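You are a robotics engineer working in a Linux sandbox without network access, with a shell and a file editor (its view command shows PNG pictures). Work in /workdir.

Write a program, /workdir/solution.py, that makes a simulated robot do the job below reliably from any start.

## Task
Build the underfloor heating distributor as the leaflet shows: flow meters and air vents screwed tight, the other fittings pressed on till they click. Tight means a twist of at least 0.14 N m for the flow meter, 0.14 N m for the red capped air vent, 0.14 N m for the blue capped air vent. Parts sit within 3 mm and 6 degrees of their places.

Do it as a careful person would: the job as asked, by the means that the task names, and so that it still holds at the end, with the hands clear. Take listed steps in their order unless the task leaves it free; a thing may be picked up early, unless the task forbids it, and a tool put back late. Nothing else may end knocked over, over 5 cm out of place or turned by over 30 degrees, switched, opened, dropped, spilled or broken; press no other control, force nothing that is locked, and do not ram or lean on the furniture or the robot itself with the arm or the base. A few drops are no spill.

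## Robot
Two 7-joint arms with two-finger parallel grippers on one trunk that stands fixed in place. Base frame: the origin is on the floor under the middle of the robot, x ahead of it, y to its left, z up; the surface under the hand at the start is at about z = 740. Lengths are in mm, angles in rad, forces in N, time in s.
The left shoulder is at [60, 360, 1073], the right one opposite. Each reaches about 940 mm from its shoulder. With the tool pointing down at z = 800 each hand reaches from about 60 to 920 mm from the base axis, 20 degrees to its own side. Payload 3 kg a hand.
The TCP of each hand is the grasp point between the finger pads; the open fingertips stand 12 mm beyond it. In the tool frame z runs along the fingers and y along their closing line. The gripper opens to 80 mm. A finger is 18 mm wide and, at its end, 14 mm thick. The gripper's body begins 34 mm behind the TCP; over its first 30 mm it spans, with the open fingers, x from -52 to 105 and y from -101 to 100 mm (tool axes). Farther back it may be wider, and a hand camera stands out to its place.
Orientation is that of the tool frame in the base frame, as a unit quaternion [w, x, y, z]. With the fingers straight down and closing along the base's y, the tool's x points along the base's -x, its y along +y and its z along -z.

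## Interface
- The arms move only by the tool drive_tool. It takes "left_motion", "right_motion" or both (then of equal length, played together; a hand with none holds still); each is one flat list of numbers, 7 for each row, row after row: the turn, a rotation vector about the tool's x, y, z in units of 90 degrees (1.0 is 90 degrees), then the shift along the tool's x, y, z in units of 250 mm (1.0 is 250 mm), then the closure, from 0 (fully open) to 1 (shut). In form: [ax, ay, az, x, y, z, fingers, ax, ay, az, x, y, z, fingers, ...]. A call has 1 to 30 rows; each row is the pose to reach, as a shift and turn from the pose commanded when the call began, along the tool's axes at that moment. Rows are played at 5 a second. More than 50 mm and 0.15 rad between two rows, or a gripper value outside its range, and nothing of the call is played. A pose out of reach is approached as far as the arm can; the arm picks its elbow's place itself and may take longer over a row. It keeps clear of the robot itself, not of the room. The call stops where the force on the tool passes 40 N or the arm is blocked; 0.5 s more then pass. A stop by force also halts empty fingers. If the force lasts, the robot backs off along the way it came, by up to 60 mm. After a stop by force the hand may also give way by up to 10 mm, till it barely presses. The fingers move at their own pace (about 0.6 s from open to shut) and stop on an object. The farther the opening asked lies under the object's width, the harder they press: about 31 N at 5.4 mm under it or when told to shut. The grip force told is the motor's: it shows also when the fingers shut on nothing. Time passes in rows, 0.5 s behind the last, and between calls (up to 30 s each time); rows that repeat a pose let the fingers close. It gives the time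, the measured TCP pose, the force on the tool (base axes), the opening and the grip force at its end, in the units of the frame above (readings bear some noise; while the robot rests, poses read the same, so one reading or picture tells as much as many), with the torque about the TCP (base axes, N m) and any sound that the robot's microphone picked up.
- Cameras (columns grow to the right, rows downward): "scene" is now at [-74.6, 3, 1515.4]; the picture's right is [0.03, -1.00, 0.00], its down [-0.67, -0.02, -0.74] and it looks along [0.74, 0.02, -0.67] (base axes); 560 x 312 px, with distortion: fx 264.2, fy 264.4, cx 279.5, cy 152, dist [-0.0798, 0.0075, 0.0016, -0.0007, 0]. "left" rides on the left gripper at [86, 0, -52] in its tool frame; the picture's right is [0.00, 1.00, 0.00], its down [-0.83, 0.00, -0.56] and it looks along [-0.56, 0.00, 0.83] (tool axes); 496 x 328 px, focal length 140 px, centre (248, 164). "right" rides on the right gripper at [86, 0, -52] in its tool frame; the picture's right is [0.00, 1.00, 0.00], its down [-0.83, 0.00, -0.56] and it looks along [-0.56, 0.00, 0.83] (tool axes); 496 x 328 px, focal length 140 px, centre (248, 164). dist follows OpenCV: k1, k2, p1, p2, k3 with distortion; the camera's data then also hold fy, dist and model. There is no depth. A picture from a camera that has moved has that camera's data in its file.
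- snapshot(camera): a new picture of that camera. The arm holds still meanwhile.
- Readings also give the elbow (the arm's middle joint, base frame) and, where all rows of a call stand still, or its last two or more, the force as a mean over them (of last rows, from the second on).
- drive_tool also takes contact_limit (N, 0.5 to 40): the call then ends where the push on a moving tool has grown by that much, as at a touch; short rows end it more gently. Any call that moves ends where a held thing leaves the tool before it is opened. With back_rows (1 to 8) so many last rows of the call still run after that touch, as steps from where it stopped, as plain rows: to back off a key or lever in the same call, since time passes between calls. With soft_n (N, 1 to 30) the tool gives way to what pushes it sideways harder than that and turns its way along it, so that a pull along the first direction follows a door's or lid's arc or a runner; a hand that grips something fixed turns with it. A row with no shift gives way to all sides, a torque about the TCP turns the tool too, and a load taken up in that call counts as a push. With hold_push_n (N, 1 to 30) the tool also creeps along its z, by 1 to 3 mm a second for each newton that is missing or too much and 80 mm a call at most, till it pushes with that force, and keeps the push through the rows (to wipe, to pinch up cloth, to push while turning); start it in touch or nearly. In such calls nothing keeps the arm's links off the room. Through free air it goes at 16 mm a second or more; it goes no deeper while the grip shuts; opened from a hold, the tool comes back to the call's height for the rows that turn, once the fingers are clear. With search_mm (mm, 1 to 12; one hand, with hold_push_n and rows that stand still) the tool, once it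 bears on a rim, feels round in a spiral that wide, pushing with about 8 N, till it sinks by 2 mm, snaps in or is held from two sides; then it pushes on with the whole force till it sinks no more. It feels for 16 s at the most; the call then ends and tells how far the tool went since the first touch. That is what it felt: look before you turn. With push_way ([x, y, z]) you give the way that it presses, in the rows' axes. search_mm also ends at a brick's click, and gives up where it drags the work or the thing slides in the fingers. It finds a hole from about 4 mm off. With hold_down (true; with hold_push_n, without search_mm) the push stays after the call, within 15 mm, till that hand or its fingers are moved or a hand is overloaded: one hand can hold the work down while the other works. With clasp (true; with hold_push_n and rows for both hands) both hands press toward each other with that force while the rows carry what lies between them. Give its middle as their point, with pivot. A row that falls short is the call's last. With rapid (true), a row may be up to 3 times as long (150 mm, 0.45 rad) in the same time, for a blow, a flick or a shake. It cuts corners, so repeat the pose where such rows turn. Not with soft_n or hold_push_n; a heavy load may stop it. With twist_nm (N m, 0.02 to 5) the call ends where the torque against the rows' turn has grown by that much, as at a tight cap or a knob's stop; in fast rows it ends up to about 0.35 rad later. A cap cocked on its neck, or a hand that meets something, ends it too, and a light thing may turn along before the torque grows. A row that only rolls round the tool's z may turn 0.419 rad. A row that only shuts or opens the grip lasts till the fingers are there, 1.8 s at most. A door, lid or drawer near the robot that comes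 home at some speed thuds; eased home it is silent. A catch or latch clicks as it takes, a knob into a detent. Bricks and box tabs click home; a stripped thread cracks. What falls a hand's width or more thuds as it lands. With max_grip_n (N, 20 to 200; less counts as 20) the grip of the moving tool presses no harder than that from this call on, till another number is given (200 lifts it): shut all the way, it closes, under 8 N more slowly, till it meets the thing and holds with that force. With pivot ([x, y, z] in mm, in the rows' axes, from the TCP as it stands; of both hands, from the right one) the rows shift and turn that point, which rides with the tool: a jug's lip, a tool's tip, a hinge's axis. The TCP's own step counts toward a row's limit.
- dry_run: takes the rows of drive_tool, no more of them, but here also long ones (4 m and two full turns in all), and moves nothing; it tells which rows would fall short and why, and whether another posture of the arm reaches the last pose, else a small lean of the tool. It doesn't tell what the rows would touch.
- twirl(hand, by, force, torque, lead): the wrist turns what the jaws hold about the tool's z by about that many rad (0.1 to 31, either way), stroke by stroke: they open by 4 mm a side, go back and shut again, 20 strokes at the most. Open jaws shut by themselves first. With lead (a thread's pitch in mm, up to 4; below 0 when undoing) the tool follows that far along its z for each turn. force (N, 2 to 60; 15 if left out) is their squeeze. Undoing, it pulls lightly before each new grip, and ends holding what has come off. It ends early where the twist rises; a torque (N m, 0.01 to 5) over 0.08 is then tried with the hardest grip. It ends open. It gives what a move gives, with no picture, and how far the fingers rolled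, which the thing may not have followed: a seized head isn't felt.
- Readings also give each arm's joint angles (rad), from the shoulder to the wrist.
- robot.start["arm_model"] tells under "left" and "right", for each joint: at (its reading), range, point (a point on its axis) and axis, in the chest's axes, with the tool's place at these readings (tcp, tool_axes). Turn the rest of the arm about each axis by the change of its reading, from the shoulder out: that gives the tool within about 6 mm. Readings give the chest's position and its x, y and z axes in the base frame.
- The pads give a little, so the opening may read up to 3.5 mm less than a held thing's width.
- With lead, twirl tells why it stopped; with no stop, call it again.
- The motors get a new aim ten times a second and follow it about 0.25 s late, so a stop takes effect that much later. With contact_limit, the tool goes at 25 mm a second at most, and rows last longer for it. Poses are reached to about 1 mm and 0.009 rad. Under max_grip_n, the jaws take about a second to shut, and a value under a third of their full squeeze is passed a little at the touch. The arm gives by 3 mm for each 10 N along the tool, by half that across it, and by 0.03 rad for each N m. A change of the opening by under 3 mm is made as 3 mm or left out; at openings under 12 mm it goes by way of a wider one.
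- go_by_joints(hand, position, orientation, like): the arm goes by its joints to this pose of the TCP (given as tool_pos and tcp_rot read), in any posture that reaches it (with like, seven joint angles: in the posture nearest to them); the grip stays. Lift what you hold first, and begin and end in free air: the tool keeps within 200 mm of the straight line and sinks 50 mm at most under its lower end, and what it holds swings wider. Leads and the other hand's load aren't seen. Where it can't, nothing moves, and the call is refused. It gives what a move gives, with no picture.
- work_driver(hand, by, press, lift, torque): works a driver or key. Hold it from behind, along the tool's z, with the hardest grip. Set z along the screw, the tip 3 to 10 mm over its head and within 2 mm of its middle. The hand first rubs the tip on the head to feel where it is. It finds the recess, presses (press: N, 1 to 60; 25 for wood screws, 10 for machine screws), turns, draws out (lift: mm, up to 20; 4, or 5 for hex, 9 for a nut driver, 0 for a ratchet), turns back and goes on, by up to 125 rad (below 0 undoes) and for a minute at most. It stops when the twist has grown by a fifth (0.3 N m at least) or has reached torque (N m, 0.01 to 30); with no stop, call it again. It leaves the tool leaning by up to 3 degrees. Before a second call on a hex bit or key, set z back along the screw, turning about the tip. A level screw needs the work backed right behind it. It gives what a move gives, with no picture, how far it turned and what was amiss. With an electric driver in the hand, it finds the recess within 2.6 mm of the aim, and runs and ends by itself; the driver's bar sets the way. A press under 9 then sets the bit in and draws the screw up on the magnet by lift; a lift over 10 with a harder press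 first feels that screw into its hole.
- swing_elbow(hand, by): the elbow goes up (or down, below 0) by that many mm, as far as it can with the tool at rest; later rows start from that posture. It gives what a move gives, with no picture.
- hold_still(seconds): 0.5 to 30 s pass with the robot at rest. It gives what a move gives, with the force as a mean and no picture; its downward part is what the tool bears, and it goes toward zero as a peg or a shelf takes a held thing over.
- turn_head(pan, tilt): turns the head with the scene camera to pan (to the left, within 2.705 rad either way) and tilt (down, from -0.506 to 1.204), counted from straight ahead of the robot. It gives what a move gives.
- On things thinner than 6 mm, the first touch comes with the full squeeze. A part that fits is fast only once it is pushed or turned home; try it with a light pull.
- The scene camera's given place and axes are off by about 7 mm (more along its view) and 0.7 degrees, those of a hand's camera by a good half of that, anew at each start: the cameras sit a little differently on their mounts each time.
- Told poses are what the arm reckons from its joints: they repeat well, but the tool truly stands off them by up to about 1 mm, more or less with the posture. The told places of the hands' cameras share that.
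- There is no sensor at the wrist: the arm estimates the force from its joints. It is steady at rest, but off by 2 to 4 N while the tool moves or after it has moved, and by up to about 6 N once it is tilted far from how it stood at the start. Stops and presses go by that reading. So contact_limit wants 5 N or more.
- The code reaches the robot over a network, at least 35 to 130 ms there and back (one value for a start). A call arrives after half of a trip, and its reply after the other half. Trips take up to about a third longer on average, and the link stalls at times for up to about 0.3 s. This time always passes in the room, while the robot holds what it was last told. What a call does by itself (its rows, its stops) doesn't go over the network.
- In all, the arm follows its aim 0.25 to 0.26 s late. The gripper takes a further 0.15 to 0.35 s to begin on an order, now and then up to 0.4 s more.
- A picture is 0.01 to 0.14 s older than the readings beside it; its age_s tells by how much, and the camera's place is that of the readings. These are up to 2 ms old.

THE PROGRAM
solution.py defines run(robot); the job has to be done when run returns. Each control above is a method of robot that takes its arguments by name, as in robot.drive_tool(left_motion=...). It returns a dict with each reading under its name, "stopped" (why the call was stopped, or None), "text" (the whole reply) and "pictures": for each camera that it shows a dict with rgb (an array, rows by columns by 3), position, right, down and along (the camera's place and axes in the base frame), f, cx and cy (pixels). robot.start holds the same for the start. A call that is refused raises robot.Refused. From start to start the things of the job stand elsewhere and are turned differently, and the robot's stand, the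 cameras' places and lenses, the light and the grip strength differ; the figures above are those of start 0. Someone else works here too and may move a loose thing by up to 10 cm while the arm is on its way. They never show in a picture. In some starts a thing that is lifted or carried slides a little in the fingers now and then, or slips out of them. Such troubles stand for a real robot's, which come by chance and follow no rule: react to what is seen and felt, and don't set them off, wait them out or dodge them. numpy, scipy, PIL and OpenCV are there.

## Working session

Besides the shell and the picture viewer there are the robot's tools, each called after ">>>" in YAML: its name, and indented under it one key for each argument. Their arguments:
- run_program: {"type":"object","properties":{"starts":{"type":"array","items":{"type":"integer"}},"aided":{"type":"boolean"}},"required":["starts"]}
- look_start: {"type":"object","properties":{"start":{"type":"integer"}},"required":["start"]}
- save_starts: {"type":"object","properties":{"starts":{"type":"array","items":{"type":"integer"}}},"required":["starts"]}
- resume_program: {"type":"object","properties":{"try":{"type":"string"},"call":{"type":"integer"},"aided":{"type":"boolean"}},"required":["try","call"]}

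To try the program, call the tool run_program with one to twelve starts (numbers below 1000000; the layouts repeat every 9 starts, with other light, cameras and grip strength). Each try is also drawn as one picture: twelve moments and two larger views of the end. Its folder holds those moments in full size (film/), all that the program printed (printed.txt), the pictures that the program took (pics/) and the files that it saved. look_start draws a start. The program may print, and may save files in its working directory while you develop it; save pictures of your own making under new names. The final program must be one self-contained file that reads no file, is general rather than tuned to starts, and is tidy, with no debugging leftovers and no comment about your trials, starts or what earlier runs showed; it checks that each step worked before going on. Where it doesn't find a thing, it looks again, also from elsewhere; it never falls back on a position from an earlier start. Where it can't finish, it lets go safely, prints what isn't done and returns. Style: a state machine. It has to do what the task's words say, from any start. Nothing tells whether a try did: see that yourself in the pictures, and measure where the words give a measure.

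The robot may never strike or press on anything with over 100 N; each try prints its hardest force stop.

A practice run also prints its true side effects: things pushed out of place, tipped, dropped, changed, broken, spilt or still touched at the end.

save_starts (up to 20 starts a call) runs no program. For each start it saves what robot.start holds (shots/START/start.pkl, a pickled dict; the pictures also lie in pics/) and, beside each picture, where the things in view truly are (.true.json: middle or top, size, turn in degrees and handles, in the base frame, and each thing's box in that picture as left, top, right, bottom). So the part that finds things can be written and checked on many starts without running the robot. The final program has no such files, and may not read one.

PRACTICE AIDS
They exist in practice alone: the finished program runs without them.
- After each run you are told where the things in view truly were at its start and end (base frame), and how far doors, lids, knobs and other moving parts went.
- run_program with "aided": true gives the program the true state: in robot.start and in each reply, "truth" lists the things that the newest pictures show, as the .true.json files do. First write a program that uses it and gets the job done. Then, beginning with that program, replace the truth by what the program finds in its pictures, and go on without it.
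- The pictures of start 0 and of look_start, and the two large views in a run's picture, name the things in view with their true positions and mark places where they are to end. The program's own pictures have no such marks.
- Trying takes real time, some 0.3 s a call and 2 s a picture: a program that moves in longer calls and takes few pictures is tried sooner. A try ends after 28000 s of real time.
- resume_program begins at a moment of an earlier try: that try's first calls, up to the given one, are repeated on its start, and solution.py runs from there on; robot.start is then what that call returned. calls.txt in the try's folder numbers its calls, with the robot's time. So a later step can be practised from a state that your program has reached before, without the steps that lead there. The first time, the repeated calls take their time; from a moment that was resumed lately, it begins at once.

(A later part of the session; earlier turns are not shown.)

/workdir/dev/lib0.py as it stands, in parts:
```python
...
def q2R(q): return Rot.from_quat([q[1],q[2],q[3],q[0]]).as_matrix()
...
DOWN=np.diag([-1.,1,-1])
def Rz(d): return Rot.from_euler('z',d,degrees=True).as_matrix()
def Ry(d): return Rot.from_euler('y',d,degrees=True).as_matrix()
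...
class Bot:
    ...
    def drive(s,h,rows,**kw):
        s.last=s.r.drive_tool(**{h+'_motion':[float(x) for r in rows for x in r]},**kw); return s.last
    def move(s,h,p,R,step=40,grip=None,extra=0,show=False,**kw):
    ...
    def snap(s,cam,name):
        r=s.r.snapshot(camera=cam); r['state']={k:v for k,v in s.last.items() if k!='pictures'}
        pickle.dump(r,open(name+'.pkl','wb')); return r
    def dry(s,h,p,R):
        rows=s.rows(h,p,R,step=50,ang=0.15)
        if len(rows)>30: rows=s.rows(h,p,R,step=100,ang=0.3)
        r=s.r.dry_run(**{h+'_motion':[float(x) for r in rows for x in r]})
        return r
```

View /workdir/v/a.png

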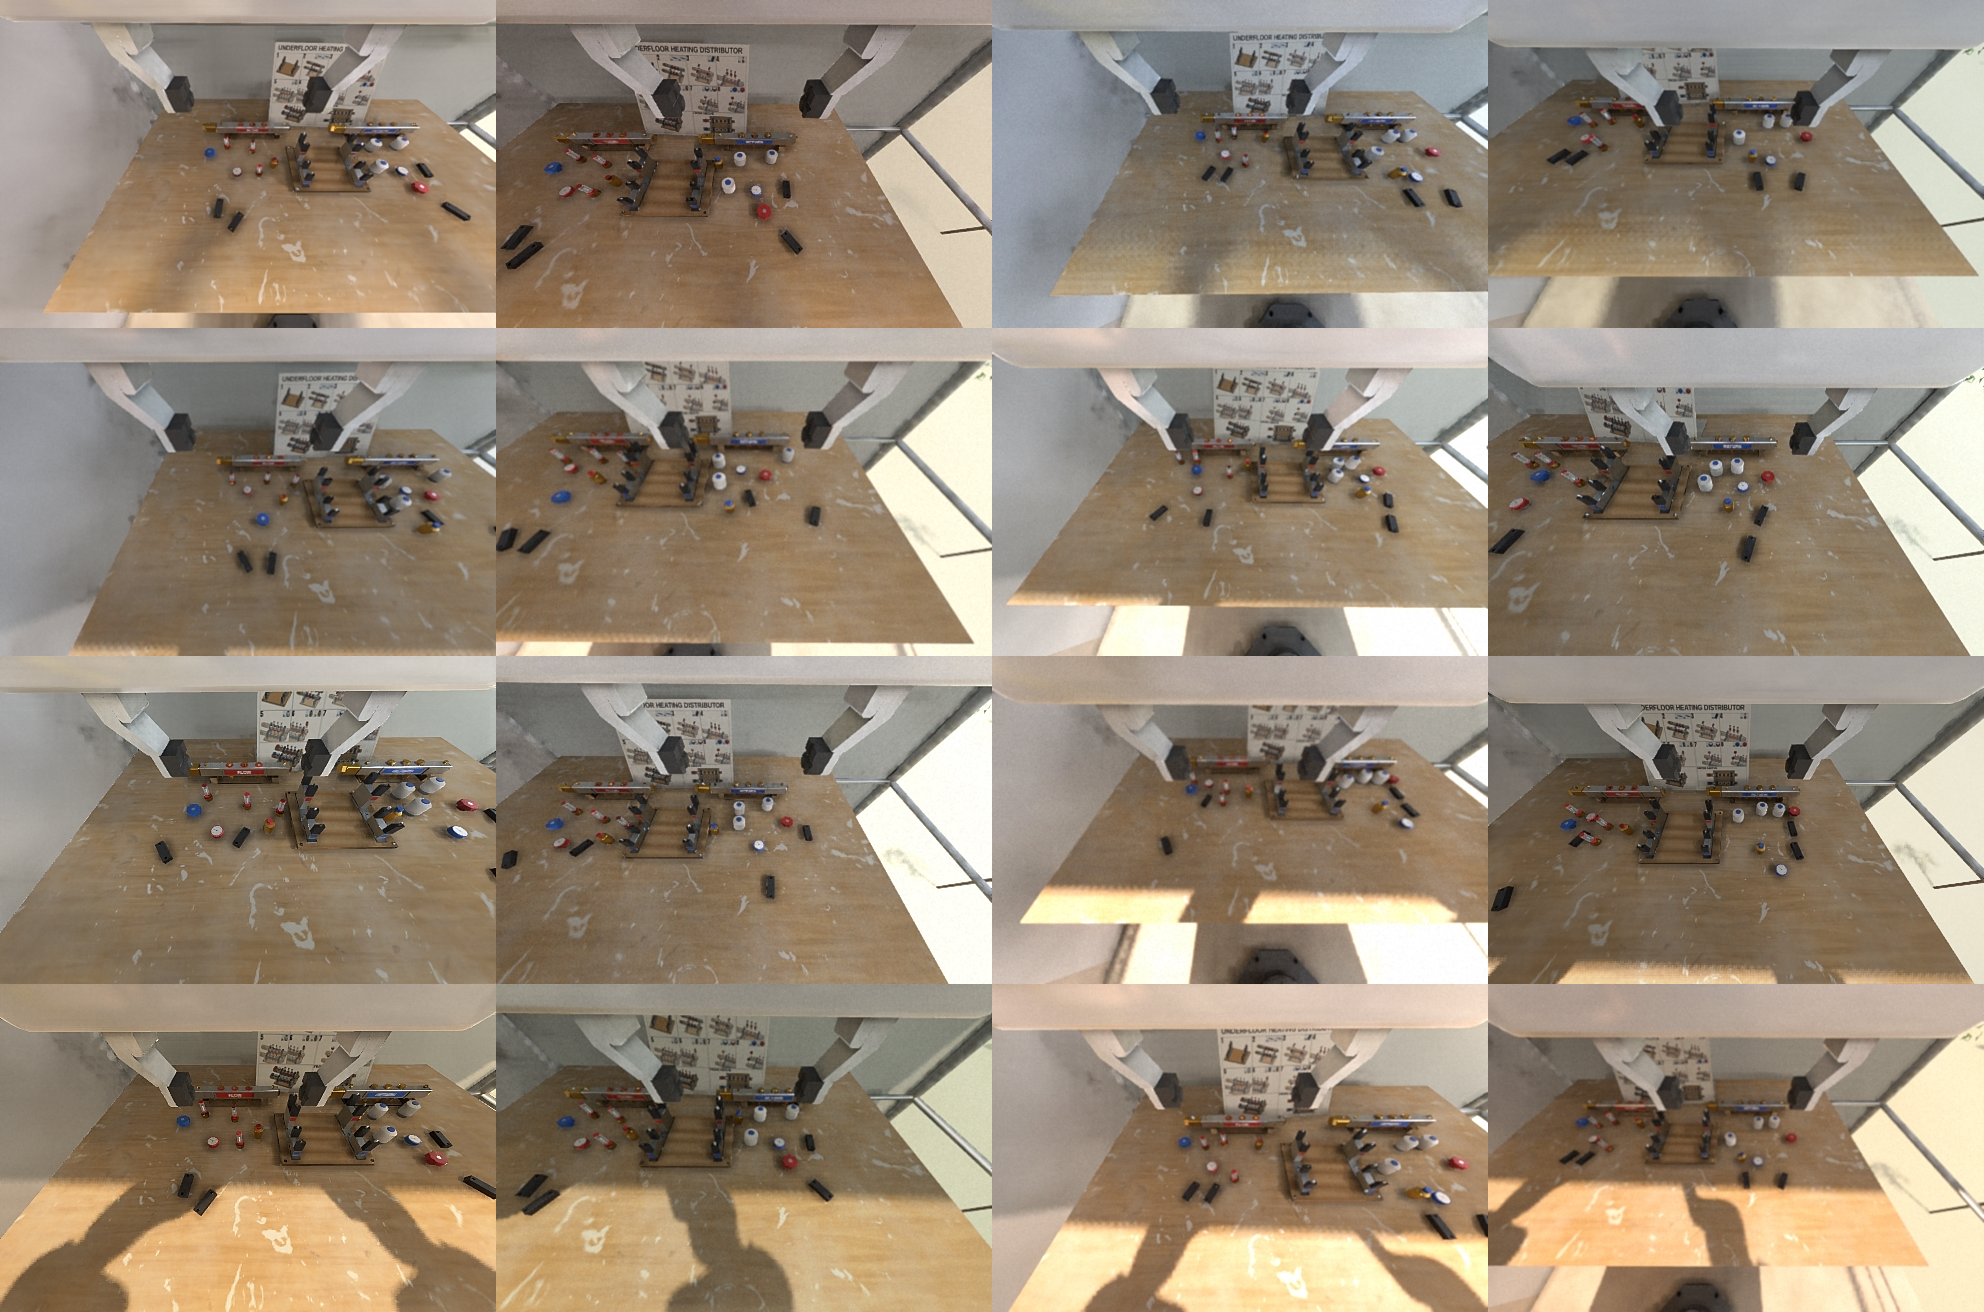

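```bash
cd /workdir; cat > dev/cal0.py <<'EOF'
import pickle,glob,numpy as np,sys,cv2
sys.path.insert(0,'/workdir/dev')
from lib0 import *
from scipy.optimize import least_squares
np.set_printoptions(precision=3,suppress=True,linewidth=200)
MOUNT_R=Rot.from_rotvec([-0.468,-0.468,1.5187]).as_matrix(); MOUNT_T=np.array([86.5,0,-51.8])
class View:
    def __init__(s,f,mode='cam'):
        r=pickle.load(open(f,'rb')); h=list(r['pictures'])[0]; p=r['pictures'][h]; s.h=h; s.name=f
        s.rgb=p['rgb']; s.f0=p['f']; s.c0=np.array([p['cx'],p['cy']]); st=r['state']; s.st=st
        s.tR=q2R(st[h+'_tcp_rot']); s.tp=np.array(st[h+'_tool_pos'])
        C=np.stack([p['right'],p['down'],p['along']],1); u,_,vt=np.linalg.svd(C); s.R0=u@vt; s.p0=np.array(p['position'])
        if mode=='tool': s.p0=s.tp+s.R0@MOUNT_R.T@MOUNT_T
        s.set(np.zeros(10))
    def set(s,x):
        s.R=s.R0@Rot.from_rotvec(x[3:6]/100).as_matrix(); s.p=s.p0+s.R0@x[:3]; s.f=s.f0+x[6]; s.c=s.c0+x[7:9]; s.k=x[9]/100
    def proj(s,P):
        q=(np.asarray(P,float)-s.p)@s.R; n=q[...,:2]/np.maximum(q[...,2:],1e-3)
        n=n*(1+s.k*(n**2).sum(-1,keepdims=True)); return n*s.f+s.c
    def rays(s,uv):
        d=(np.asarray(uv,float)-s.c)/s.f; n=d
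        for _ in range(4): n=d/(1+s.k*(n**2).sum(-1,keepdims=True))
        return np.concatenate([n,np.ones_like(n[...,:1])],-1)@s.R.T
    def hit(s,uv,z):
        d=s.rays(uv); return s.p+d*((z-s.p[2])/d[...,2:])
X0,X1,Y0,Y1=330,900,-560,560
def rect(v,z):
    gx,gy=np.meshgrid(np.arange(X0,X1),np.arange(Y0,Y1),indexing='ij')
    P=np.stack([gx,gy,np.full(gx.shape,z)],-1).astype(float); uv=v.proj(P).astype(np.float32)
    g=np.log(v.rgb.astype(np.float32)[...,2]+8)
    im=cv2.remap(g,uv[...,0],uv[...,1],cv2.INTER_CUBIC)
    d=(P-v.p)@v.R[:,2]
    u,w=uv[...,0],uv[...,1]
    foot=np.maximum(np.hypot(np.gradient(u,axis=0),np.gradient(w,axis=0)),1e-6),np.maximum(np.hypot(np.gradient(u,axis=1),np.gradient(w,axis=1)),1e-6)
    res=1/np.minimum(*foot)
    ok=(d>20)&(u>3)&(u<492)&(w>3)&(w<200)&(res<3.0)
    c=cv2.remap(v.rgb,uv[...,0],uv[...,1],cv2.INTER_LINEAR).astype(np.float32)+1
    r_,g_,b_=c[...,0],c[...,1],c[...,2]
    obj=(b_>r_*1.15)|(g_<r_*0.55)|(c.max(-1)<55)|(b_<0.3*r_)
    ok&=~(cv2.dilate(obj.astype(np.uint8),np.ones((15,15)))>0)
    ok&=~((gx>640)&(abs(gy+18)<150))
    hp=cv2.GaussianBlur(im,(0,0),1.3)-cv2.GaussianBlur(im,(0,0),6)
    return hp,cv2.erode(ok.astype(np.uint8),np.ones((33,33)))>0,res
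def match(views,z,search):
    R=[rect(v,z) for v in views]; H=14
    res=np.stack([np.where(r[1],r[2],9) for r in R]); best=res.argmin(0); cnt=(res<9).sum(0)
    score=np.zeros(cnt.shape,np.float32)
    for i,r in enumerate(R): score=np.where((best==i)&(cnt>=2),cv2.cornerMinEigenVal(r[0],15),score)
    pk=(score==cv2.dilate(score,np.ones((21,21))))&(score>0); I,J=np.nonzero(pk); o=np.argsort(-score[I,J])[:150]
    obs=[]
    for k,(i,j) in enumerate(zip(I[o],J[o])):
        m=H+search
        if i<m or j<m or i+m+1>X1-X0 or j+m+1>Y1-Y0: continue
        T=R[best[i,j]][0][i-H:i+H+1,j-H:j+H+1]; got=[]
        for n,r in enumerate(R):
            if not r[1][i,j]: continue
            c=cv2.matchTemplate(r[0][i-m:i+m+1,j-m:j+m+1],T,cv2.TM_CCOEFF_NORMED)
            a,b=np.unravel_index(c.argmax(),c.shape)
            if c[a,b]<0.75 or min(a,b)==0 or max(a,b)==2*search: continue
            g=np.array([c[a+1,b]-c[a-1,b],c[a,b+1]-c[a,b-1]])/2; xy=(c[a+1,b+1]+c[a-1,b-1]-c[a+1,b-1]-c[a-1,b+1])/4
            Hs=np.array([[c[a+1,b]+c[a-1,b]-2*c[a,b],xy],[xy,c[a,b+1]+c[a,b-1]-2*c[a,b]]]); d=-np.linalg.solve(Hs,g)
            if abs(d).max()>1: continue
            got.append((k,n,*views[n].proj([X0+i+a-search+d[0],Y0+j+b-search+d[1],z]),r[2][i,j]))
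        if len(got)>1: obs+=got
    return np.array(obs)
def solve(views,obs,x0,free,pv=0):
    K=np.unique(obs[:,0],return_inverse=True)[1]; N=obs[:,1].astype(int); w=1/(0.3+0.3*obs[:,4])
    def fun(y,full=False):
        x=x0.copy(); x[free]=y[:len(free)]; P=np.zeros((len(obs),2)); e=y[len(free):].reshape(-1,3) if pv else np.zeros((len(views),3))
        for n,v in enumerate(views):
            v.set(x); v.p=v.p+e[n]; P[N==n]=v.hit(obs[N==n,2:4],740+x[10])[:,:2]
        M=np.stack([np.bincount(K,P[:,a]*w*w)/np.bincount(K,w*w) for a in (0,1)],1)
        if full: return P-M[K],x,e
        return np.r_[((P-M[K])*w[:,None]).ravel(),e.ravel()/max(pv,1e-9)]
    s=least_squares(fun,np.r_[x0[free],np.zeros(3*len(views) if pv else 0)],loss='cauchy',f_scale=0.7)
    r,x,e=fun(s.x,True)
    return x,r,N,e,s
if __name__=='__main__':
  out={}
  for h in 'rl':
    views=[View(f) for f in sorted(glob.glob('runs/005_start0/%s*.pkl'%h))]
    x=np.zeros(11)
    for search in (12,4,3):
        obs=match(views,740+x[10],search); x,r,N,e,s=solve(views,obs,x,[0,1,2,3,4,5,6,10])
        print(h,len(obs),x,np.median(np.linalg.norm(r,axis=1)),s.cost)
    for mode in ('cam','tool'):
      vs=[View(v.name,mode) for v in views]
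      for free,pv in (([0,1,2,3,4,5,10],0),([0,1,2,3,4,5,6,10],0),([0,1,2,3,4,5,7,8,10],0),(list(range(11)),0),(list(range(11)),0.3)):
        x1,r,N,e,s=solve(vs,obs,np.zeros(11),free,pv); print(mode,pv,x1,np.median(np.linalg.norm(r,axis=1)).round(3),round(s.cost,1))
        if pv==0 and len(free)==11: out[h,mode]=x1
      print(e.T)
  pickle.dump(out,open('dev/cal_run5.pkl','wb'))
EOF
time python3 dev/cal0.py
```

```text
r 497 [-1.111  1.321  5.863  0.151  0.181 -0.34  -0.221  0.     0.     0.     0.135] 0.36076197961322826 73.14209569234069
r 450 [-1.13   1.302  5.887  0.141  0.185 -0.334 -0.236  0.     0.     0.     0.132] 0.36067594437041994 54.065222387596975
r 446 [-1.137  1.306  5.898  0.147  0.19  -0.335 -0.239  0.     0.     0.     0.132] 0.35920580391798856 50.34134557130302
cam 0 [-1.122  1.185  5.564  0.114  0.189 -0.334  0.     0.     0.     0.     0.058] 0.353 51.0
cam 0 [-1.137  1.306  5.898  0.147  0.19  -0.335 -0.239  0.     0.     0.     0.132] 0.359 50.3
cam 0 [-1.957  0.929  5.657  0.218  0.106 -0.304  0.    -0.648 -0.266  0.    -0.036] 0.308 43.6
cam 0 [-1.991  1.037  6.14   0.306  0.108 -0.306 -0.358 -0.654 -0.364  0.015  0.042] 0.3 42.0
cam 0.3 [-1.514  0.91   6.168  0.347  0.125 -0.362 -0.222 -0.466 -0.491 -0.005  0.083] 0.175 25.0
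[[ 0.079  0.147 -0.006 -0.198  0.057 -0.081 -0.013  0.045 -0.404 -0.028 -0.232 -0.05  -0.098 -0.309  0.084  0.01  -0.069  0.097 -0.024  0.133  0.123  0.021  0.    -0.     0.     0.379]
 [ 0.012  0.045  0.566 -0.042 -0.028  0.04  -0.275 -0.49   0.095  0.028  0.111  0.021 -0.074 -0.036 -0.027  0.01  -0.157  0.056  0.014 -0.208  0.055 -0.004  0.     0.     0.     0.098]
 [-0.371  0.017 -0.005 -0.077 -0.057 -0.004  0.057 -0.057  0.004 -0.295  0.075 -0.048  0.204  0.197 -0.08   0.044  0.156 -0.061  0.07   0.072  0.013  0.013  0.     0.     0.    -0.261]]
tool 0 [-1.234  1.318  5.749  0.148  0.246 -0.386  0.     0.     0.     0.     0.08 ] 0.356 50.1
tool 0 [-1.237  1.366  5.906  0.161  0.245 -0.386 -0.113  0.     0.     0.     0.111] 0.359 49.9
tool 0 [-2.164  0.96   5.892  0.312  0.158 -0.356  0.    -0.71  -0.408  0.    -0.068] 0.297 39.8
tool 0 [-2.198  1.057  6.217  0.374  0.158 -0.357 -0.282 -0.723 -0.469  0.027 -0.007] 0.295 38.7
tool 0.3 [-1.666  1.026  6.149  0.339  0.154 -0.401 -0.144 -0.505 -0.447  0.005  0.112] 0.168 23.8
[[ 0.031  0.105  0.03  -0.022  0.08  -0.136 -0.133  0.059 -0.513 -0.008 -0.236 -0.036 -0.085 -0.078 -0.01   0.014 -0.056  0.116 -0.024  0.173  0.218  0.009  0.    -0.    -0.     0.083]
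 [-0.003 -0.014  0.231 -0.053  0.118 -0.072 -0.253 -0.843  0.035  0.107  0.089  0.066  0.011 -0.221 -0.02   0.002 -0.096  0.087 -0.024 -0.01  -0.029  0.022  0.    -0.    -0.    -0.008]
 [-0.06   0.029  0.026 -0.077 -0.026  0.034 -0.01  -0.007 -0.241 -0.046 -0.126 -0.146  0.179  0.311 -0.009 -0.011  0.072  0.043  0.049  0.018  0.209 -0.026  0.    -0.     0.    -0.014]]
l 509 [ 1.068 -5.36   0.497 -1.151 -0.218 -0.276  0.352  0.     0.     0.    -0.241] 0.2407718954421552 42.386499727696496
l 522 [ 1.102 -5.343  0.562 -1.153 -0.221 -0.282  0.303  0.     0.     0.    -0.198] 0.23290124918404526 36.58811461536965
l 521 [ 1.111 -5.339  0.57  -1.151 -0.221 -0.282  0.298  0.     0.     0.    -0.2  ] 0.22960533986795156 36.2434668646061
cam 0 [ 1.117 -5.154  0.957 -1.11  -0.217 -0.282  0.     0.     0.     0.    -0.076] 0.242 37.6
cam 0 [ 1.111 -5.339  0.57  -1.151 -0.221 -0.282  0.298  0.     0.     0.    -0.2  ] 0.23 36.2
cam 0 [ 0.483 -5.523  1.188 -0.967 -0.299 -0.249  0.    -0.492 -0.413  0.    -0.222] 0.19 29.2
cam 0 [ 0.455 -5.606  0.792 -1.    -0.304 -0.246  0.204 -0.509 -0.389  0.041 -0.29 ] 0.192 27.7
cam 0.3 [ 0.604 -5.718  0.924 -1.033 -0.302 -0.258  0.128 -0.428 -0.385  0.031 -0.347] 0.111 18.4
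[[-0.069  0.002  0.039 -0.012 -0.104  0.002  0.062  0.105  0.076 -0.059 -0.041  0.246  0.025 -0.012  0.124 -0.241 -0.256  0.     0.     0.   ]
 [-0.017 -0.017 -0.037 -0.079  0.042 -0.089 -0.209  0.025  0.027 -0.064  0.18  -0.005 -0.05   0.014  0.295  0.023  0.315  0.     0.     0.   ]
 [ 0.006 -0.016  0.035 -0.069 -0.096 -0.157 -0.076  0.175  0.038  0.036  0.065  0.025  0.027 -0.002  0.102 -0.155  0.019  0.     0.     0.   ]]
tool 0 [ 1.123 -4.745  0.43  -1.145 -0.217 -0.328  0.     0.     0.     0.     0.488] 0.307 47.2
tool 0 [ 1.125 -4.942  0.002 -1.191 -0.221 -0.33   0.329  0.     0.     0.     0.359] 0.305 45.9
tool 0 [ 0.377 -5.287  0.805 -0.909 -0.307 -0.297  0.    -0.569 -0.643  0.     0.288] 0.241 33.8
tool 0 [ 0.362 -5.362  0.545 -0.943 -0.31  -0.298  0.173 -0.58  -0.613  0.008  0.227] 0.239 33.2
tool 0.3 [ 0.634 -5.441  0.588 -1.031 -0.31  -0.277  0.123 -0.445 -0.464  0.025  0.088] 0.113 19.3
[[ 0.023  0.012 -0.043 -0.215  0.06  -0.018  0.064  0.033  0.057  0.005  0.047 -0.027  0.014 -0.09   0.018 -0.164  0.056  0.     0.     0.   ]
 [-0.194 -0.125 -0.001  0.091  0.165  0.01  -0.372  0.149  0.068  0.049 -0.136 -0.035 -0.09   0.103 -0.296  0.02   0.345  0.     0.     0.   ]
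 [ 0.044 -0.042 -0.074  0.08  -0.205 -0.097 -0.141 -0.033  0.006  0.064  0.207  0.242  0.026  0.292 -0.086 -0.158  0.104  0.     0.     0.   ]]
real	0m23.483s
user	0m28.054s
sys	0m1.852s
```

```bash
cd /workdir; cat > dev/geo.py <<'EOF'
from cal0 import *
import os
def load5():
    fn='/workdir/dev/cal5.pkl'
    V={os.path.basename(f)[:3]:View(f) for f in sorted(glob.glob('/workdir/runs/005_start0/[lr]*.pkl'))}
    if not os.path.exists(fn):
        out={}
        for h in 'rl':
            views=[v for k,v in V.items() if k[0]==h]; x=np.zeros(11); x[7:9]=-.5
            for search in (12,4,3):
                obs=match(views,740+x[10],search); x,r,N,e,s=solve(views,obs,x,[0,1,2,3,4,5,10],0.3)
            out[h]=x; print(x)
        pickle.dump(out,open(fn,'wb'))
    out=pickle.load(open(fn,'rb'))
    for k,v in V.items(): v.set(out[k[0]])
    return V,out
def tri(rs):
    A=0;b=0
    for o,d in rs:
        d=d/np.linalg.norm(d);M=np.eye(3)-np.outer(d,d);A=A+M;b=b+M@o
    return np.linalg.solve(A,b)
def ortho(v,o,a,b,la,lb,s=4,grid=10):
    """plane picture: origin o (top left), unit axes a (right), b (down), lengths"""
    o,a,b=map(lambda x:np.array(x,float),(o,a,b))
    i,j=np.meshgrid(np.arange(int(la*s))/s,np.arange(int(lb*s))/s)
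    uv=v.proj(o+i[...,None]*a+j[...,None]*b).astype(np.float32)
    im=cv2.remap(np.ascontiguousarray(v.rgb[...,::-1]),uv[...,0],uv[...,1],cv2.INTER_CUBIC)
    im=(255*(im/255.)**0.7).astype(np.uint8)
    ov=im.copy()
    for ax,l,hor in ((a,la,0),(b,lb,1)):
        k=np.argmax(abs(ax))
        for t in np.arange(0,l,1):
            c=o[k]+t*ax[k]
            if abs(c/grid-round(c/grid))<1e-6:
                p=int(t*s)
                cv2.line(ov,(0,p) if hor else (p,0),(9999,p) if hor else (p,9999),(0,255,0),1)
    im=cv2.addWeighted(im,.8,ov,.2,0)
    for ax,l,hor in ((a,la,0),(b,lb,1)):
        k=np.argmax(abs(ax))
        for t in np.arange(0,l,1):
            c=o[k]+t*ax[k]
            if abs(c/grid-round(c/grid))<1e-6 and (hor or s*grid>35 or round(c/grid)%2==0):
                p=int(t*s); cv2.putText(im,'%d'%c,(0,p+4) if hor else (p-12,12),0,.4,(0,255,255),1)
    return im
EOF
cat > dev/t2.py <<'EOF'
from geo import *
V,cal=load5()
def c(n,X,Y):
    X%=992;Y%=656; v=V[n]; return v.p,v.rays([495-((X+.5)/2-.5),327-((Y+.5)/2-.5)])
P={'L1':[('r09',1284,547),('r10',199,1027),('r12',1407,857)],'L2':[('r09',1319,436),('r10',235,953),('r12',1457,858)],'L3':[('r09',1327,322),('r10',227,848),('r12',1513,830)],
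'R1':[('r09',1699,546),('r10',538,1029),('r12',1356,1043)],'R2':[('r09',1659,436),('r10',535,954),('r12',1436,1044)],'R3':[('r09',1630,323),('r10',537,848),('r12',1532,1022)],'R4':[('r09',1631,265),('r10',533,798),('r12',1625,1025)],
'board nr':[('r09',1709,595),('r10',578,1089),('r12',1341,1128)],'board nl':[('r09',1271,595),('r10',225,1088)],
'bstud2':[('r22',565,325),('r23',1274,326)],'bstud3':[('r22',680,324),('r23',1386,326)],'bvent':[('r22',873,327),('r23',1579,329)],
'rstud2':[('l43',549,978),('l45',1320,977)],'rtherm':[('l43',262,977),('l45',1035,977)],'rvent':[('l43',843,981),('l45',1611,980)]}
for k,v in P.items(): print(k,tri([c(*a) for a in v]))
EOF
cd dev; python3 t2.py
```

```text
[-1.487  0.739  5.88   0.306  0.11  -0.365  0.    -0.5   -0.5    0.    -0.005]
[ 0.493 -5.739  1.207 -0.978 -0.305 -0.266  0.    -0.5   -0.5    0.    -0.29 ]
L1 [687.134  63.217 818.881]
L2 [732.302  64.177 817.292]
L3 [782.436  62.067 846.408]
R1 [ 687.08  -112.795  817.231]
R2 [ 732.407 -112.876  815.967]
R3 [ 787.365 -109.366  839.697]
R4 [ 828.249 -113.352  845.473]
board nr [ 661.545 -148.067  753.379]
board nl [660.538  99.757 749.398]
bstud2 [ 932.126 -289.701  806.82 ]
bstud3 [ 931.181 -338.165  807.444]
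bvent [ 930.817 -419.685  806.11 ]
rstud2 [930.887 235.629 805.904]
rtherm [931.298 363.149 805.789]
rvent [929.546 105.517 805.196]
```

```bash
cd /workdir/dev; cat > t2.py <<'EOF'
from geo import *
V,cal=load5()
a=ortho(V['r22'],[914,-75,830],[0,-1,0],[0,0,-1],385,100,5)
b=ortho(V['l43'],[914,450,830],[0,-1,0],[0,0,-1],385,100,5)
c=ortho(V['r22'],[930,-75,830],[0,-1,0],[0,0,-1],385,60,5)
d=ortho(V['l43'],[930,450,830],[0,-1,0],[0,0,-1],385,60,5)
cv2.imwrite('../v/a.png',np.vstack([a,c,b,d]))
ims=[ortho(V[n],[670,y,860],[1,0,0],[0,0,-1],180,125,5) for n,y in (('r12',-123),('r13',53),('r14',53),('l36',54))]
cv2.imwrite('../v/b.png',np.vstack([np.hstack(ims[:2]),np.hstack(ims[2:])]))
EOF
python3 t2.py
```

```text
(no output)
```

View /workdir/v/a.png

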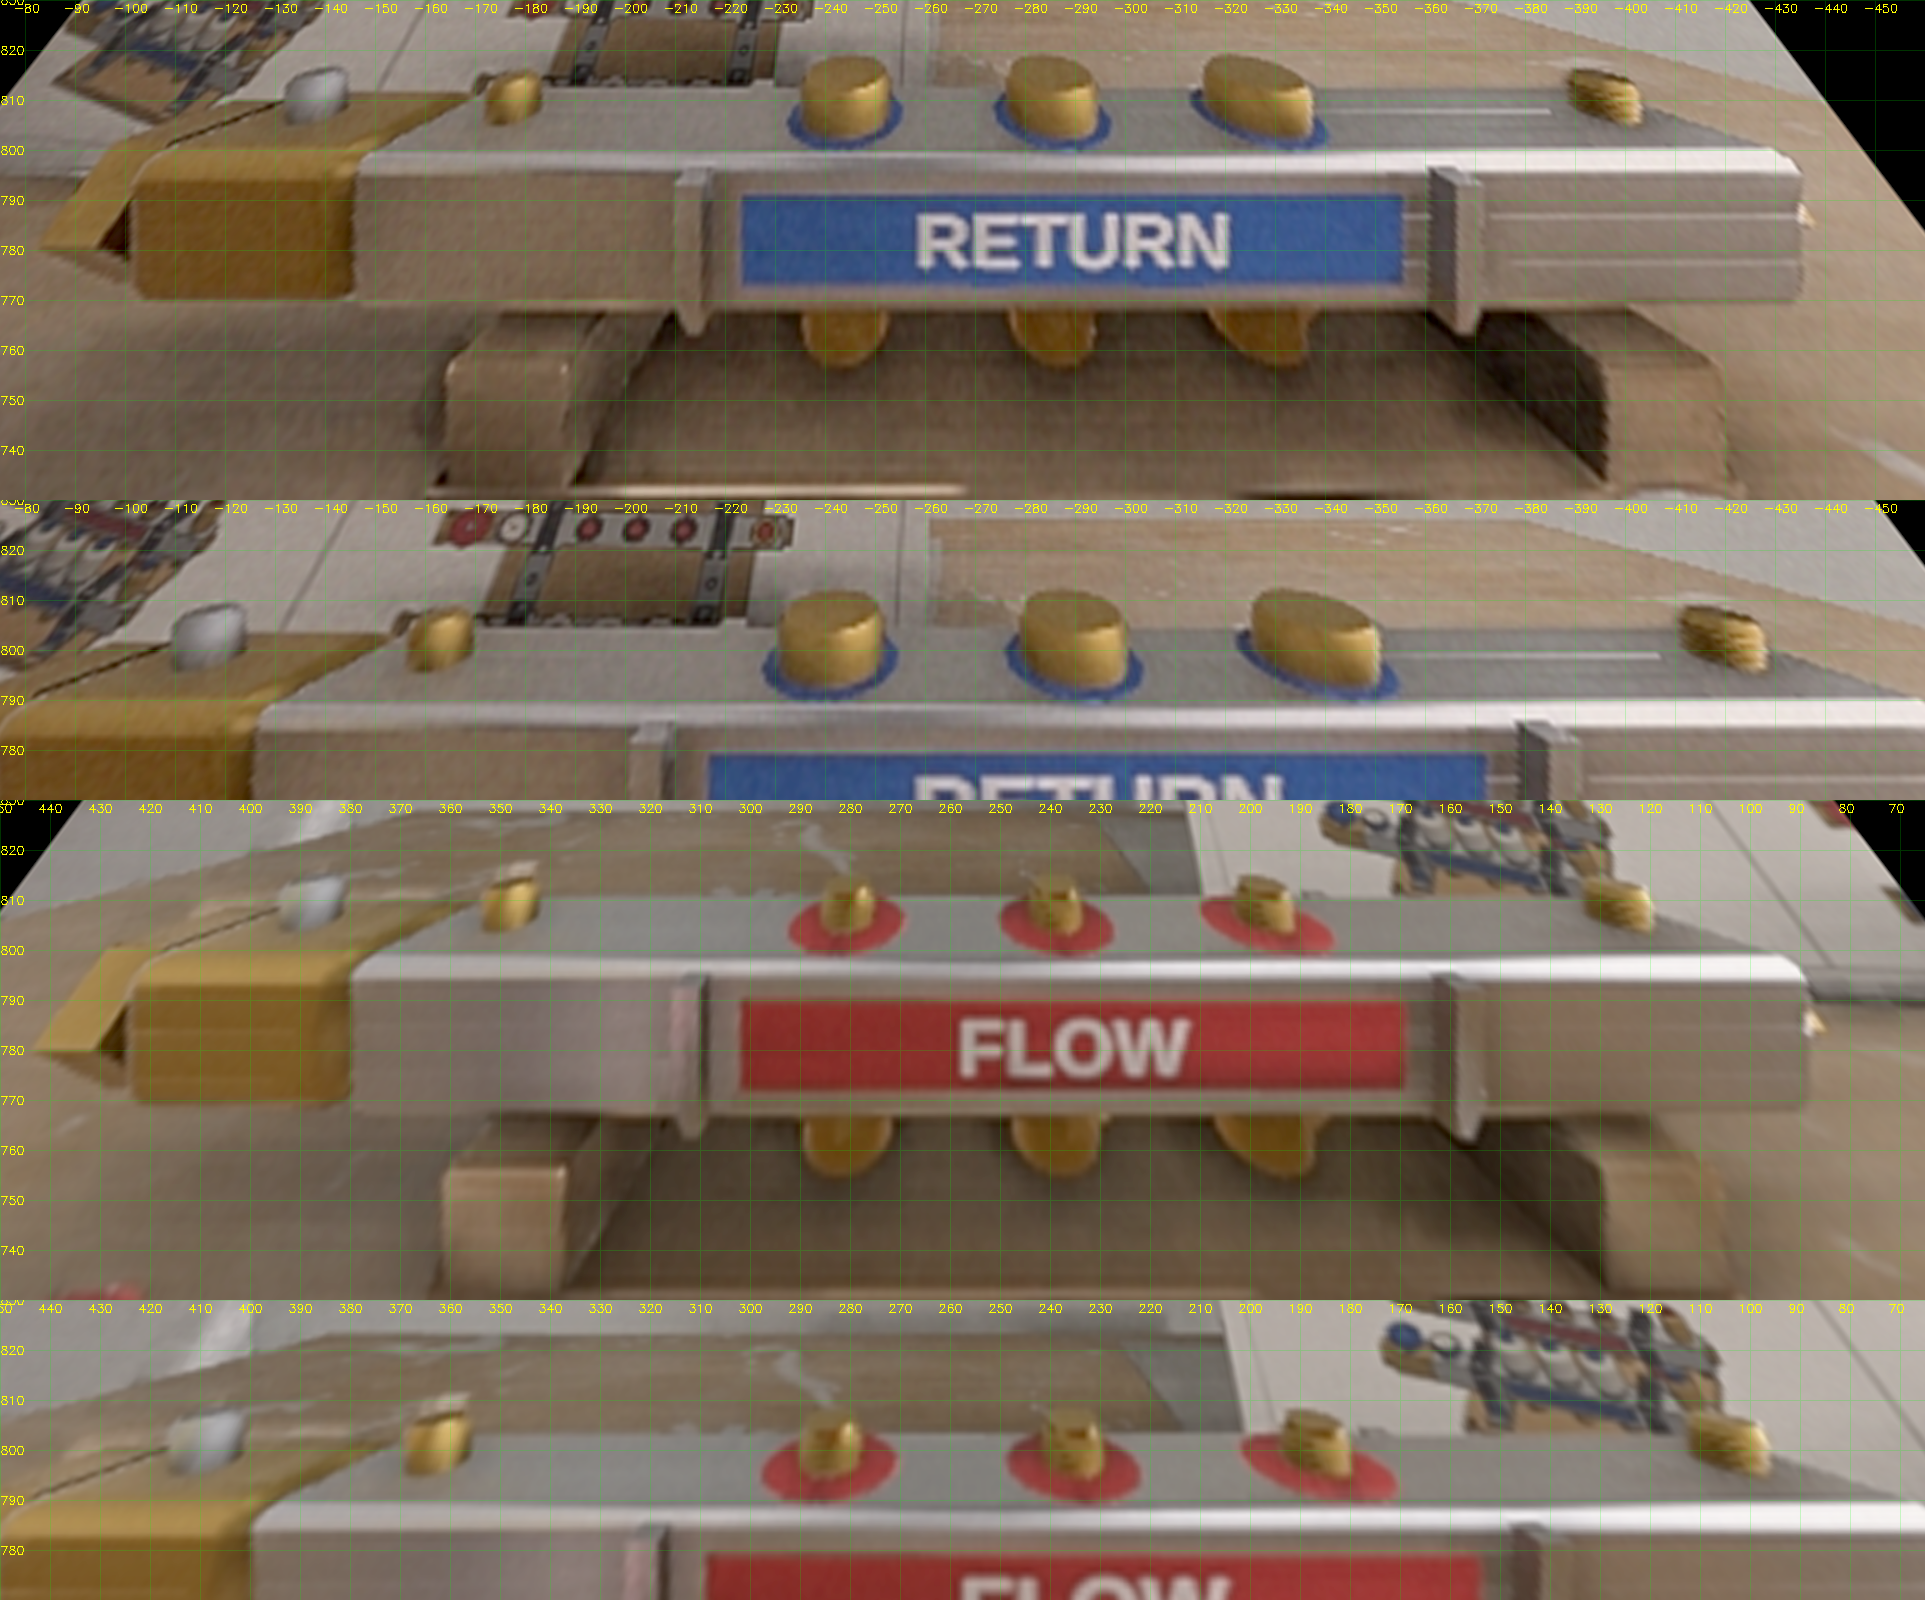

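View /workdir/v/b.png

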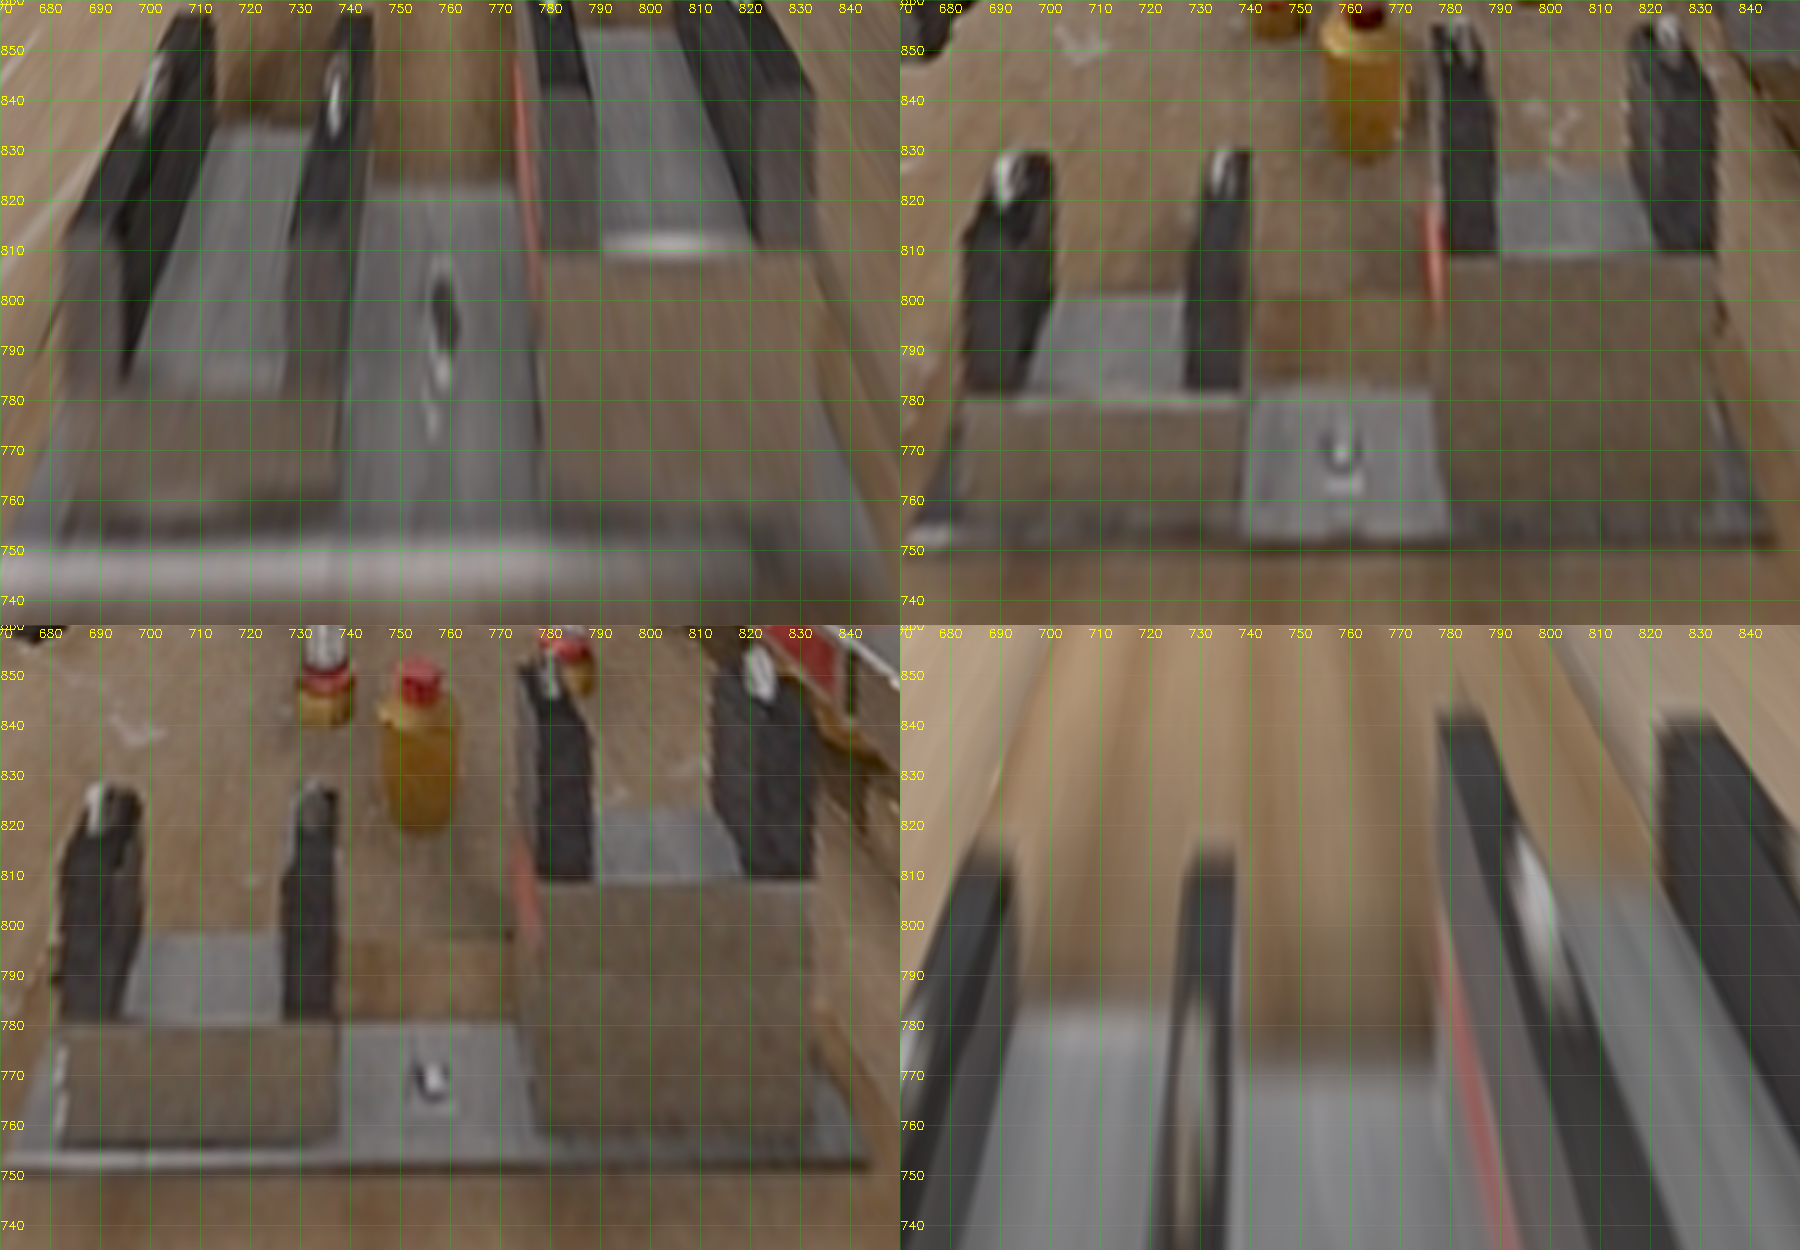

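```bash
cd /workdir; cat > dev/e2.py <<'EOF'
def run(robot):
    b=Bot(robot)
    b.move('left',[560,150,950],DOWN)
    b.move('right',[560,-200,950],DOWN)
    # small steps
    for d in [0.3]*5+[-0.3]*5+[0,0,2,0,-2,0]:
        r=b.drive('right',[[0,0,0,d/250,0,0,0]]); print(d,r['right_tool_pos'],r['right_tcp_rot'],r['right_wrist_force'],r['right_ft_torque'])
    for d in [0.003]*4+[-0.003]*4:
        r=b.drive('right',[[0,0,d/1.5708,0,0,0,0]]); print(d,r['right_tool_pos'],r['right_tcp_rot'],r['right_wrist_force'],r['right_ft_torque'])
    # right camera looks along +y at the left gripper
    R=Rz(90)@Ry(-56)@DOWN
    b.move('right',[560,-60,1000],R,extra=1); b.snap('right','g0')
    b.move('right',[560,-10,1000],R,extra=1); b.snap('right','g1')
    b.move('left',[560,120,950],Rz(-90)@DOWN,extra=1); b.snap('right','g2')
    b.move('left',[560,120,950],Rz(-90)@DOWN,extra=3,grip=0.75); b.snap('right','g3')
    b.move('right',[560,-10,960],R,extra=1); b.snap('right','g4')
    b.move('left',[560,150,950],DOWN,extra=3,grip=0); b.snap('right','g5')
    b.move('right',[475,-10,960],R,extra=1); b.snap('right','g6')
    b.move('right',[560,-100,960],R,extra=1)
    b.move('left',[560,150,950],Rz(90)@DOWN,extra=3,grip=0); b.snap('right','g7')
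    b.move('right',[560,-300,1000],DOWN,extra=1)
    for z in (760,866,900):
      for x in (850,858,864,870):
        print(z,x,b.dry('right',[x,-360,z],DOWN)['text'])
EOF
cat dev/lib0.py dev/e2.py > solution.py
```

```text
(no output)
```

>>> run_program:
  starts: [0]

```text
start 0: the program ran to its end; ended at 47 s after 56 calls; force stops 0; side effects: none; picture: runs/006_start0/film.png
truly, at the start (base frame, mm): red banded manifold bar middle [930.0, 258.0, 778.0], turned -90.0 degrees; blue banded manifold bar middle [930.0, -267.0, 778.0], turned -90.0 degrees; bar clamp middle [566.0, 288.0, 747.0], turned -123.0 degrees; bar clamp middle [606.0, 342.0, 747.0], turned -94.0 degrees; bar clamp middle [598.0, -376.0, 747.0], turned -52.0 degrees; bar clamp middle [744.0, -388.0, 747.0], turned -95.0 degrees; flow meter middle [729.0, 214.0, 769.0], turned -76.0 degrees; flow meter middle [835.0, 234.0, 769.0], turned -120.0 degrees; flow meter middle [856.0, 337.0, 769.0], turned -126.0 degrees; valve actuator middle [847.0, -238.0, 765.0], turned -81.0 degrees; valve actuator middle [746.0, -205.0, 765.0], turned -112.0 degrees; valve actuator middle [857.0, -348.0, 765.0], turned -60.0 degrees; red capped air vent middle [764.0, 160.0, 764.0], turned -65.0 degrees; blue capped air vent middle [833.0, -167.0, 764.0], turned -117.0 degrees; red dial thermometer middle [730.0, 291.0, 751.0], turned -97.0 degrees; blue dial thermometer middle [734.0, -290.0, 751.0], turned -63.0 degrees
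truly, at the end (base frame, mm): red banded manifold bar middle [930.0, 258.0, 778.0], turned -90.0 degrees; blue banded manifold bar middle [930.0, -267.0, 778.0], turned -90.0 degrees; bar clamp middle [566.0, 288.0, 747.0], turned -123.0 degrees; bar clamp middle [606.0, 342.0, 747.0], turned -94.0 degrees; bar clamp middle [598.0, -376.0, 747.0], turned -52.0 degrees; bar clamp middle [744.0, -388.0, 747.0], turned -95.0 degrees; flow meter middle [729.0, 214.0, 769.0], turned -76.0 degrees; flow meter middle [835.0, 234.0, 769.0], turned -120.0 degrees; flow meter middle [856.0, 337.0, 769.0], turned -126.0 degrees; valve actuator middle [847.0, -238.0, 765.0], turned -81.0 degrees; valve actuator middle [746.0, -205.0, 765.0], turned -112.0 degrees; valve actuator middle [857.0, -348.0, 765.0], turned -60.0 degrees; red capped air vent middle [764.0, 160.0, 764.0], turned -65.0 degrees; blue capped air vent middle [833.0, -167.0, 764.0], turned -117.0 degrees; red dial thermometer middle [730.0, 291.0, 751.0], turned -97.0 degrees; blue dial thermometer middle [734.0, -290.0, 751.0], turned -63.0 degrees
-199.7, 949.5] [0.001, 0.003, 1.0, 0.0] [1.0, 0.0, -1.3] [-0.12, 0.2, -0.11]
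-0.003 [560.4, -199.7, 949.5] [0.001, -0.001, 1.0, 0.0] [0.3, 0.6, -1.1] [-0.19, 0.08, -0.01]
move right [ 560  -60 1000] err [ 0.9 -0.5 -0.2] [ 0.002  0.003 -0.002] F [-0.9, -0.3, 0.0] open 80.0 stop None pics []
move right [ 560  -10 1000] err [-0.7  0.6  0.2] [ 0.002  0.004 -0.004] F [-1.9, -0.8, 0.1] open 80.0 stop None pics []
move left [560 120 950] err [ 0.8 -0.9  0.1] [ 0.004  0.001 -0.001] F [1.6, -0.1, 1.4] open 80.0 stop None pics []
move left [560 120 950] err [-0.4  0.7 -0.6] [-0.003 -0.    -0.001] F [0.5, -0.5, 1.2] open 19.9 stop None pics []
move right [560 -10 960] err [ 0.7  0.1 -0.3] [-0.    -0.006 -0.001] F [-1.4, -0.7, 0.7] open 80.0 stop None pics []
move left [560 150 950] err [ 0.3 -0.1  0.4] [-0.002 -0.006  0.004] F [0.7, -0.3, 0.5] open 79.7 stop None pics []
move right [475 -10 960] err [-0.4 -0.6  0.4] [-0.006  0.003  0.006] F [-0.9, -0.2, -0.5] open 80.0 stop None pics []
move right [ 560 -100  960] err [-0.2 -0.3 -0.1] [ 0.002  0.003 -0.002] F [-1.8, -1.8, -0.2] open 80.0 stop None pics []
move left [560 150 950] err [-0.2  0.4 -0.5] [0.001 0.001 0.   ] F [0.2, -0.4, 1.1] open 79.7 stop None pics []
move right [ 560 -300 1000] err [-0.3  0.  -0.5] [ 0.002 -0.002 -0.002] F [0.4, 1.7, -0.9] open 80.0 stop None pics []
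760 850 every row is in reach
760 858 every row is in reach
760 864 right hand would fall short: row 8 (row 8: the arm is stretched; short by 5.0 mm and 0.0 rad; no clear posture reaches the last pose from here; it does with the tool turned by [0.0, -0.524, 0.0] rad about the base axes)
760 870 right hand would fall short: row 8 (row 8: the arm is stretched; short by 13.0 mm and 0.0 rad; no clear posture reaches the last pose from here; it does with the tool turned by [0.0, -0.524, 0.0] rad about the base axes)
866 850 every row is in reach
866 858 every row is in reach
866 864 every row is in reach
866 870 right hand would fall short: row 7 (row 7: the arm is stretched; short by 5.0 mm and 0.0 rad; no clear posture reaches the last pose from here; it does with the tool turned by [0.367, -0.367, 0.0] rad about the base axes)
900 850 every row is in reach
900 858 every row is in reach
900 864 every row is in reach
900 870 right hand would fall short: row 7 (row 7: the arm is stretched; short by 4.0 mm and 0.0 rad; no clear posture reaches the last pose from here; it does with the tool turned by [0.367, -0.367, 0.0] rad about the base axes)
```

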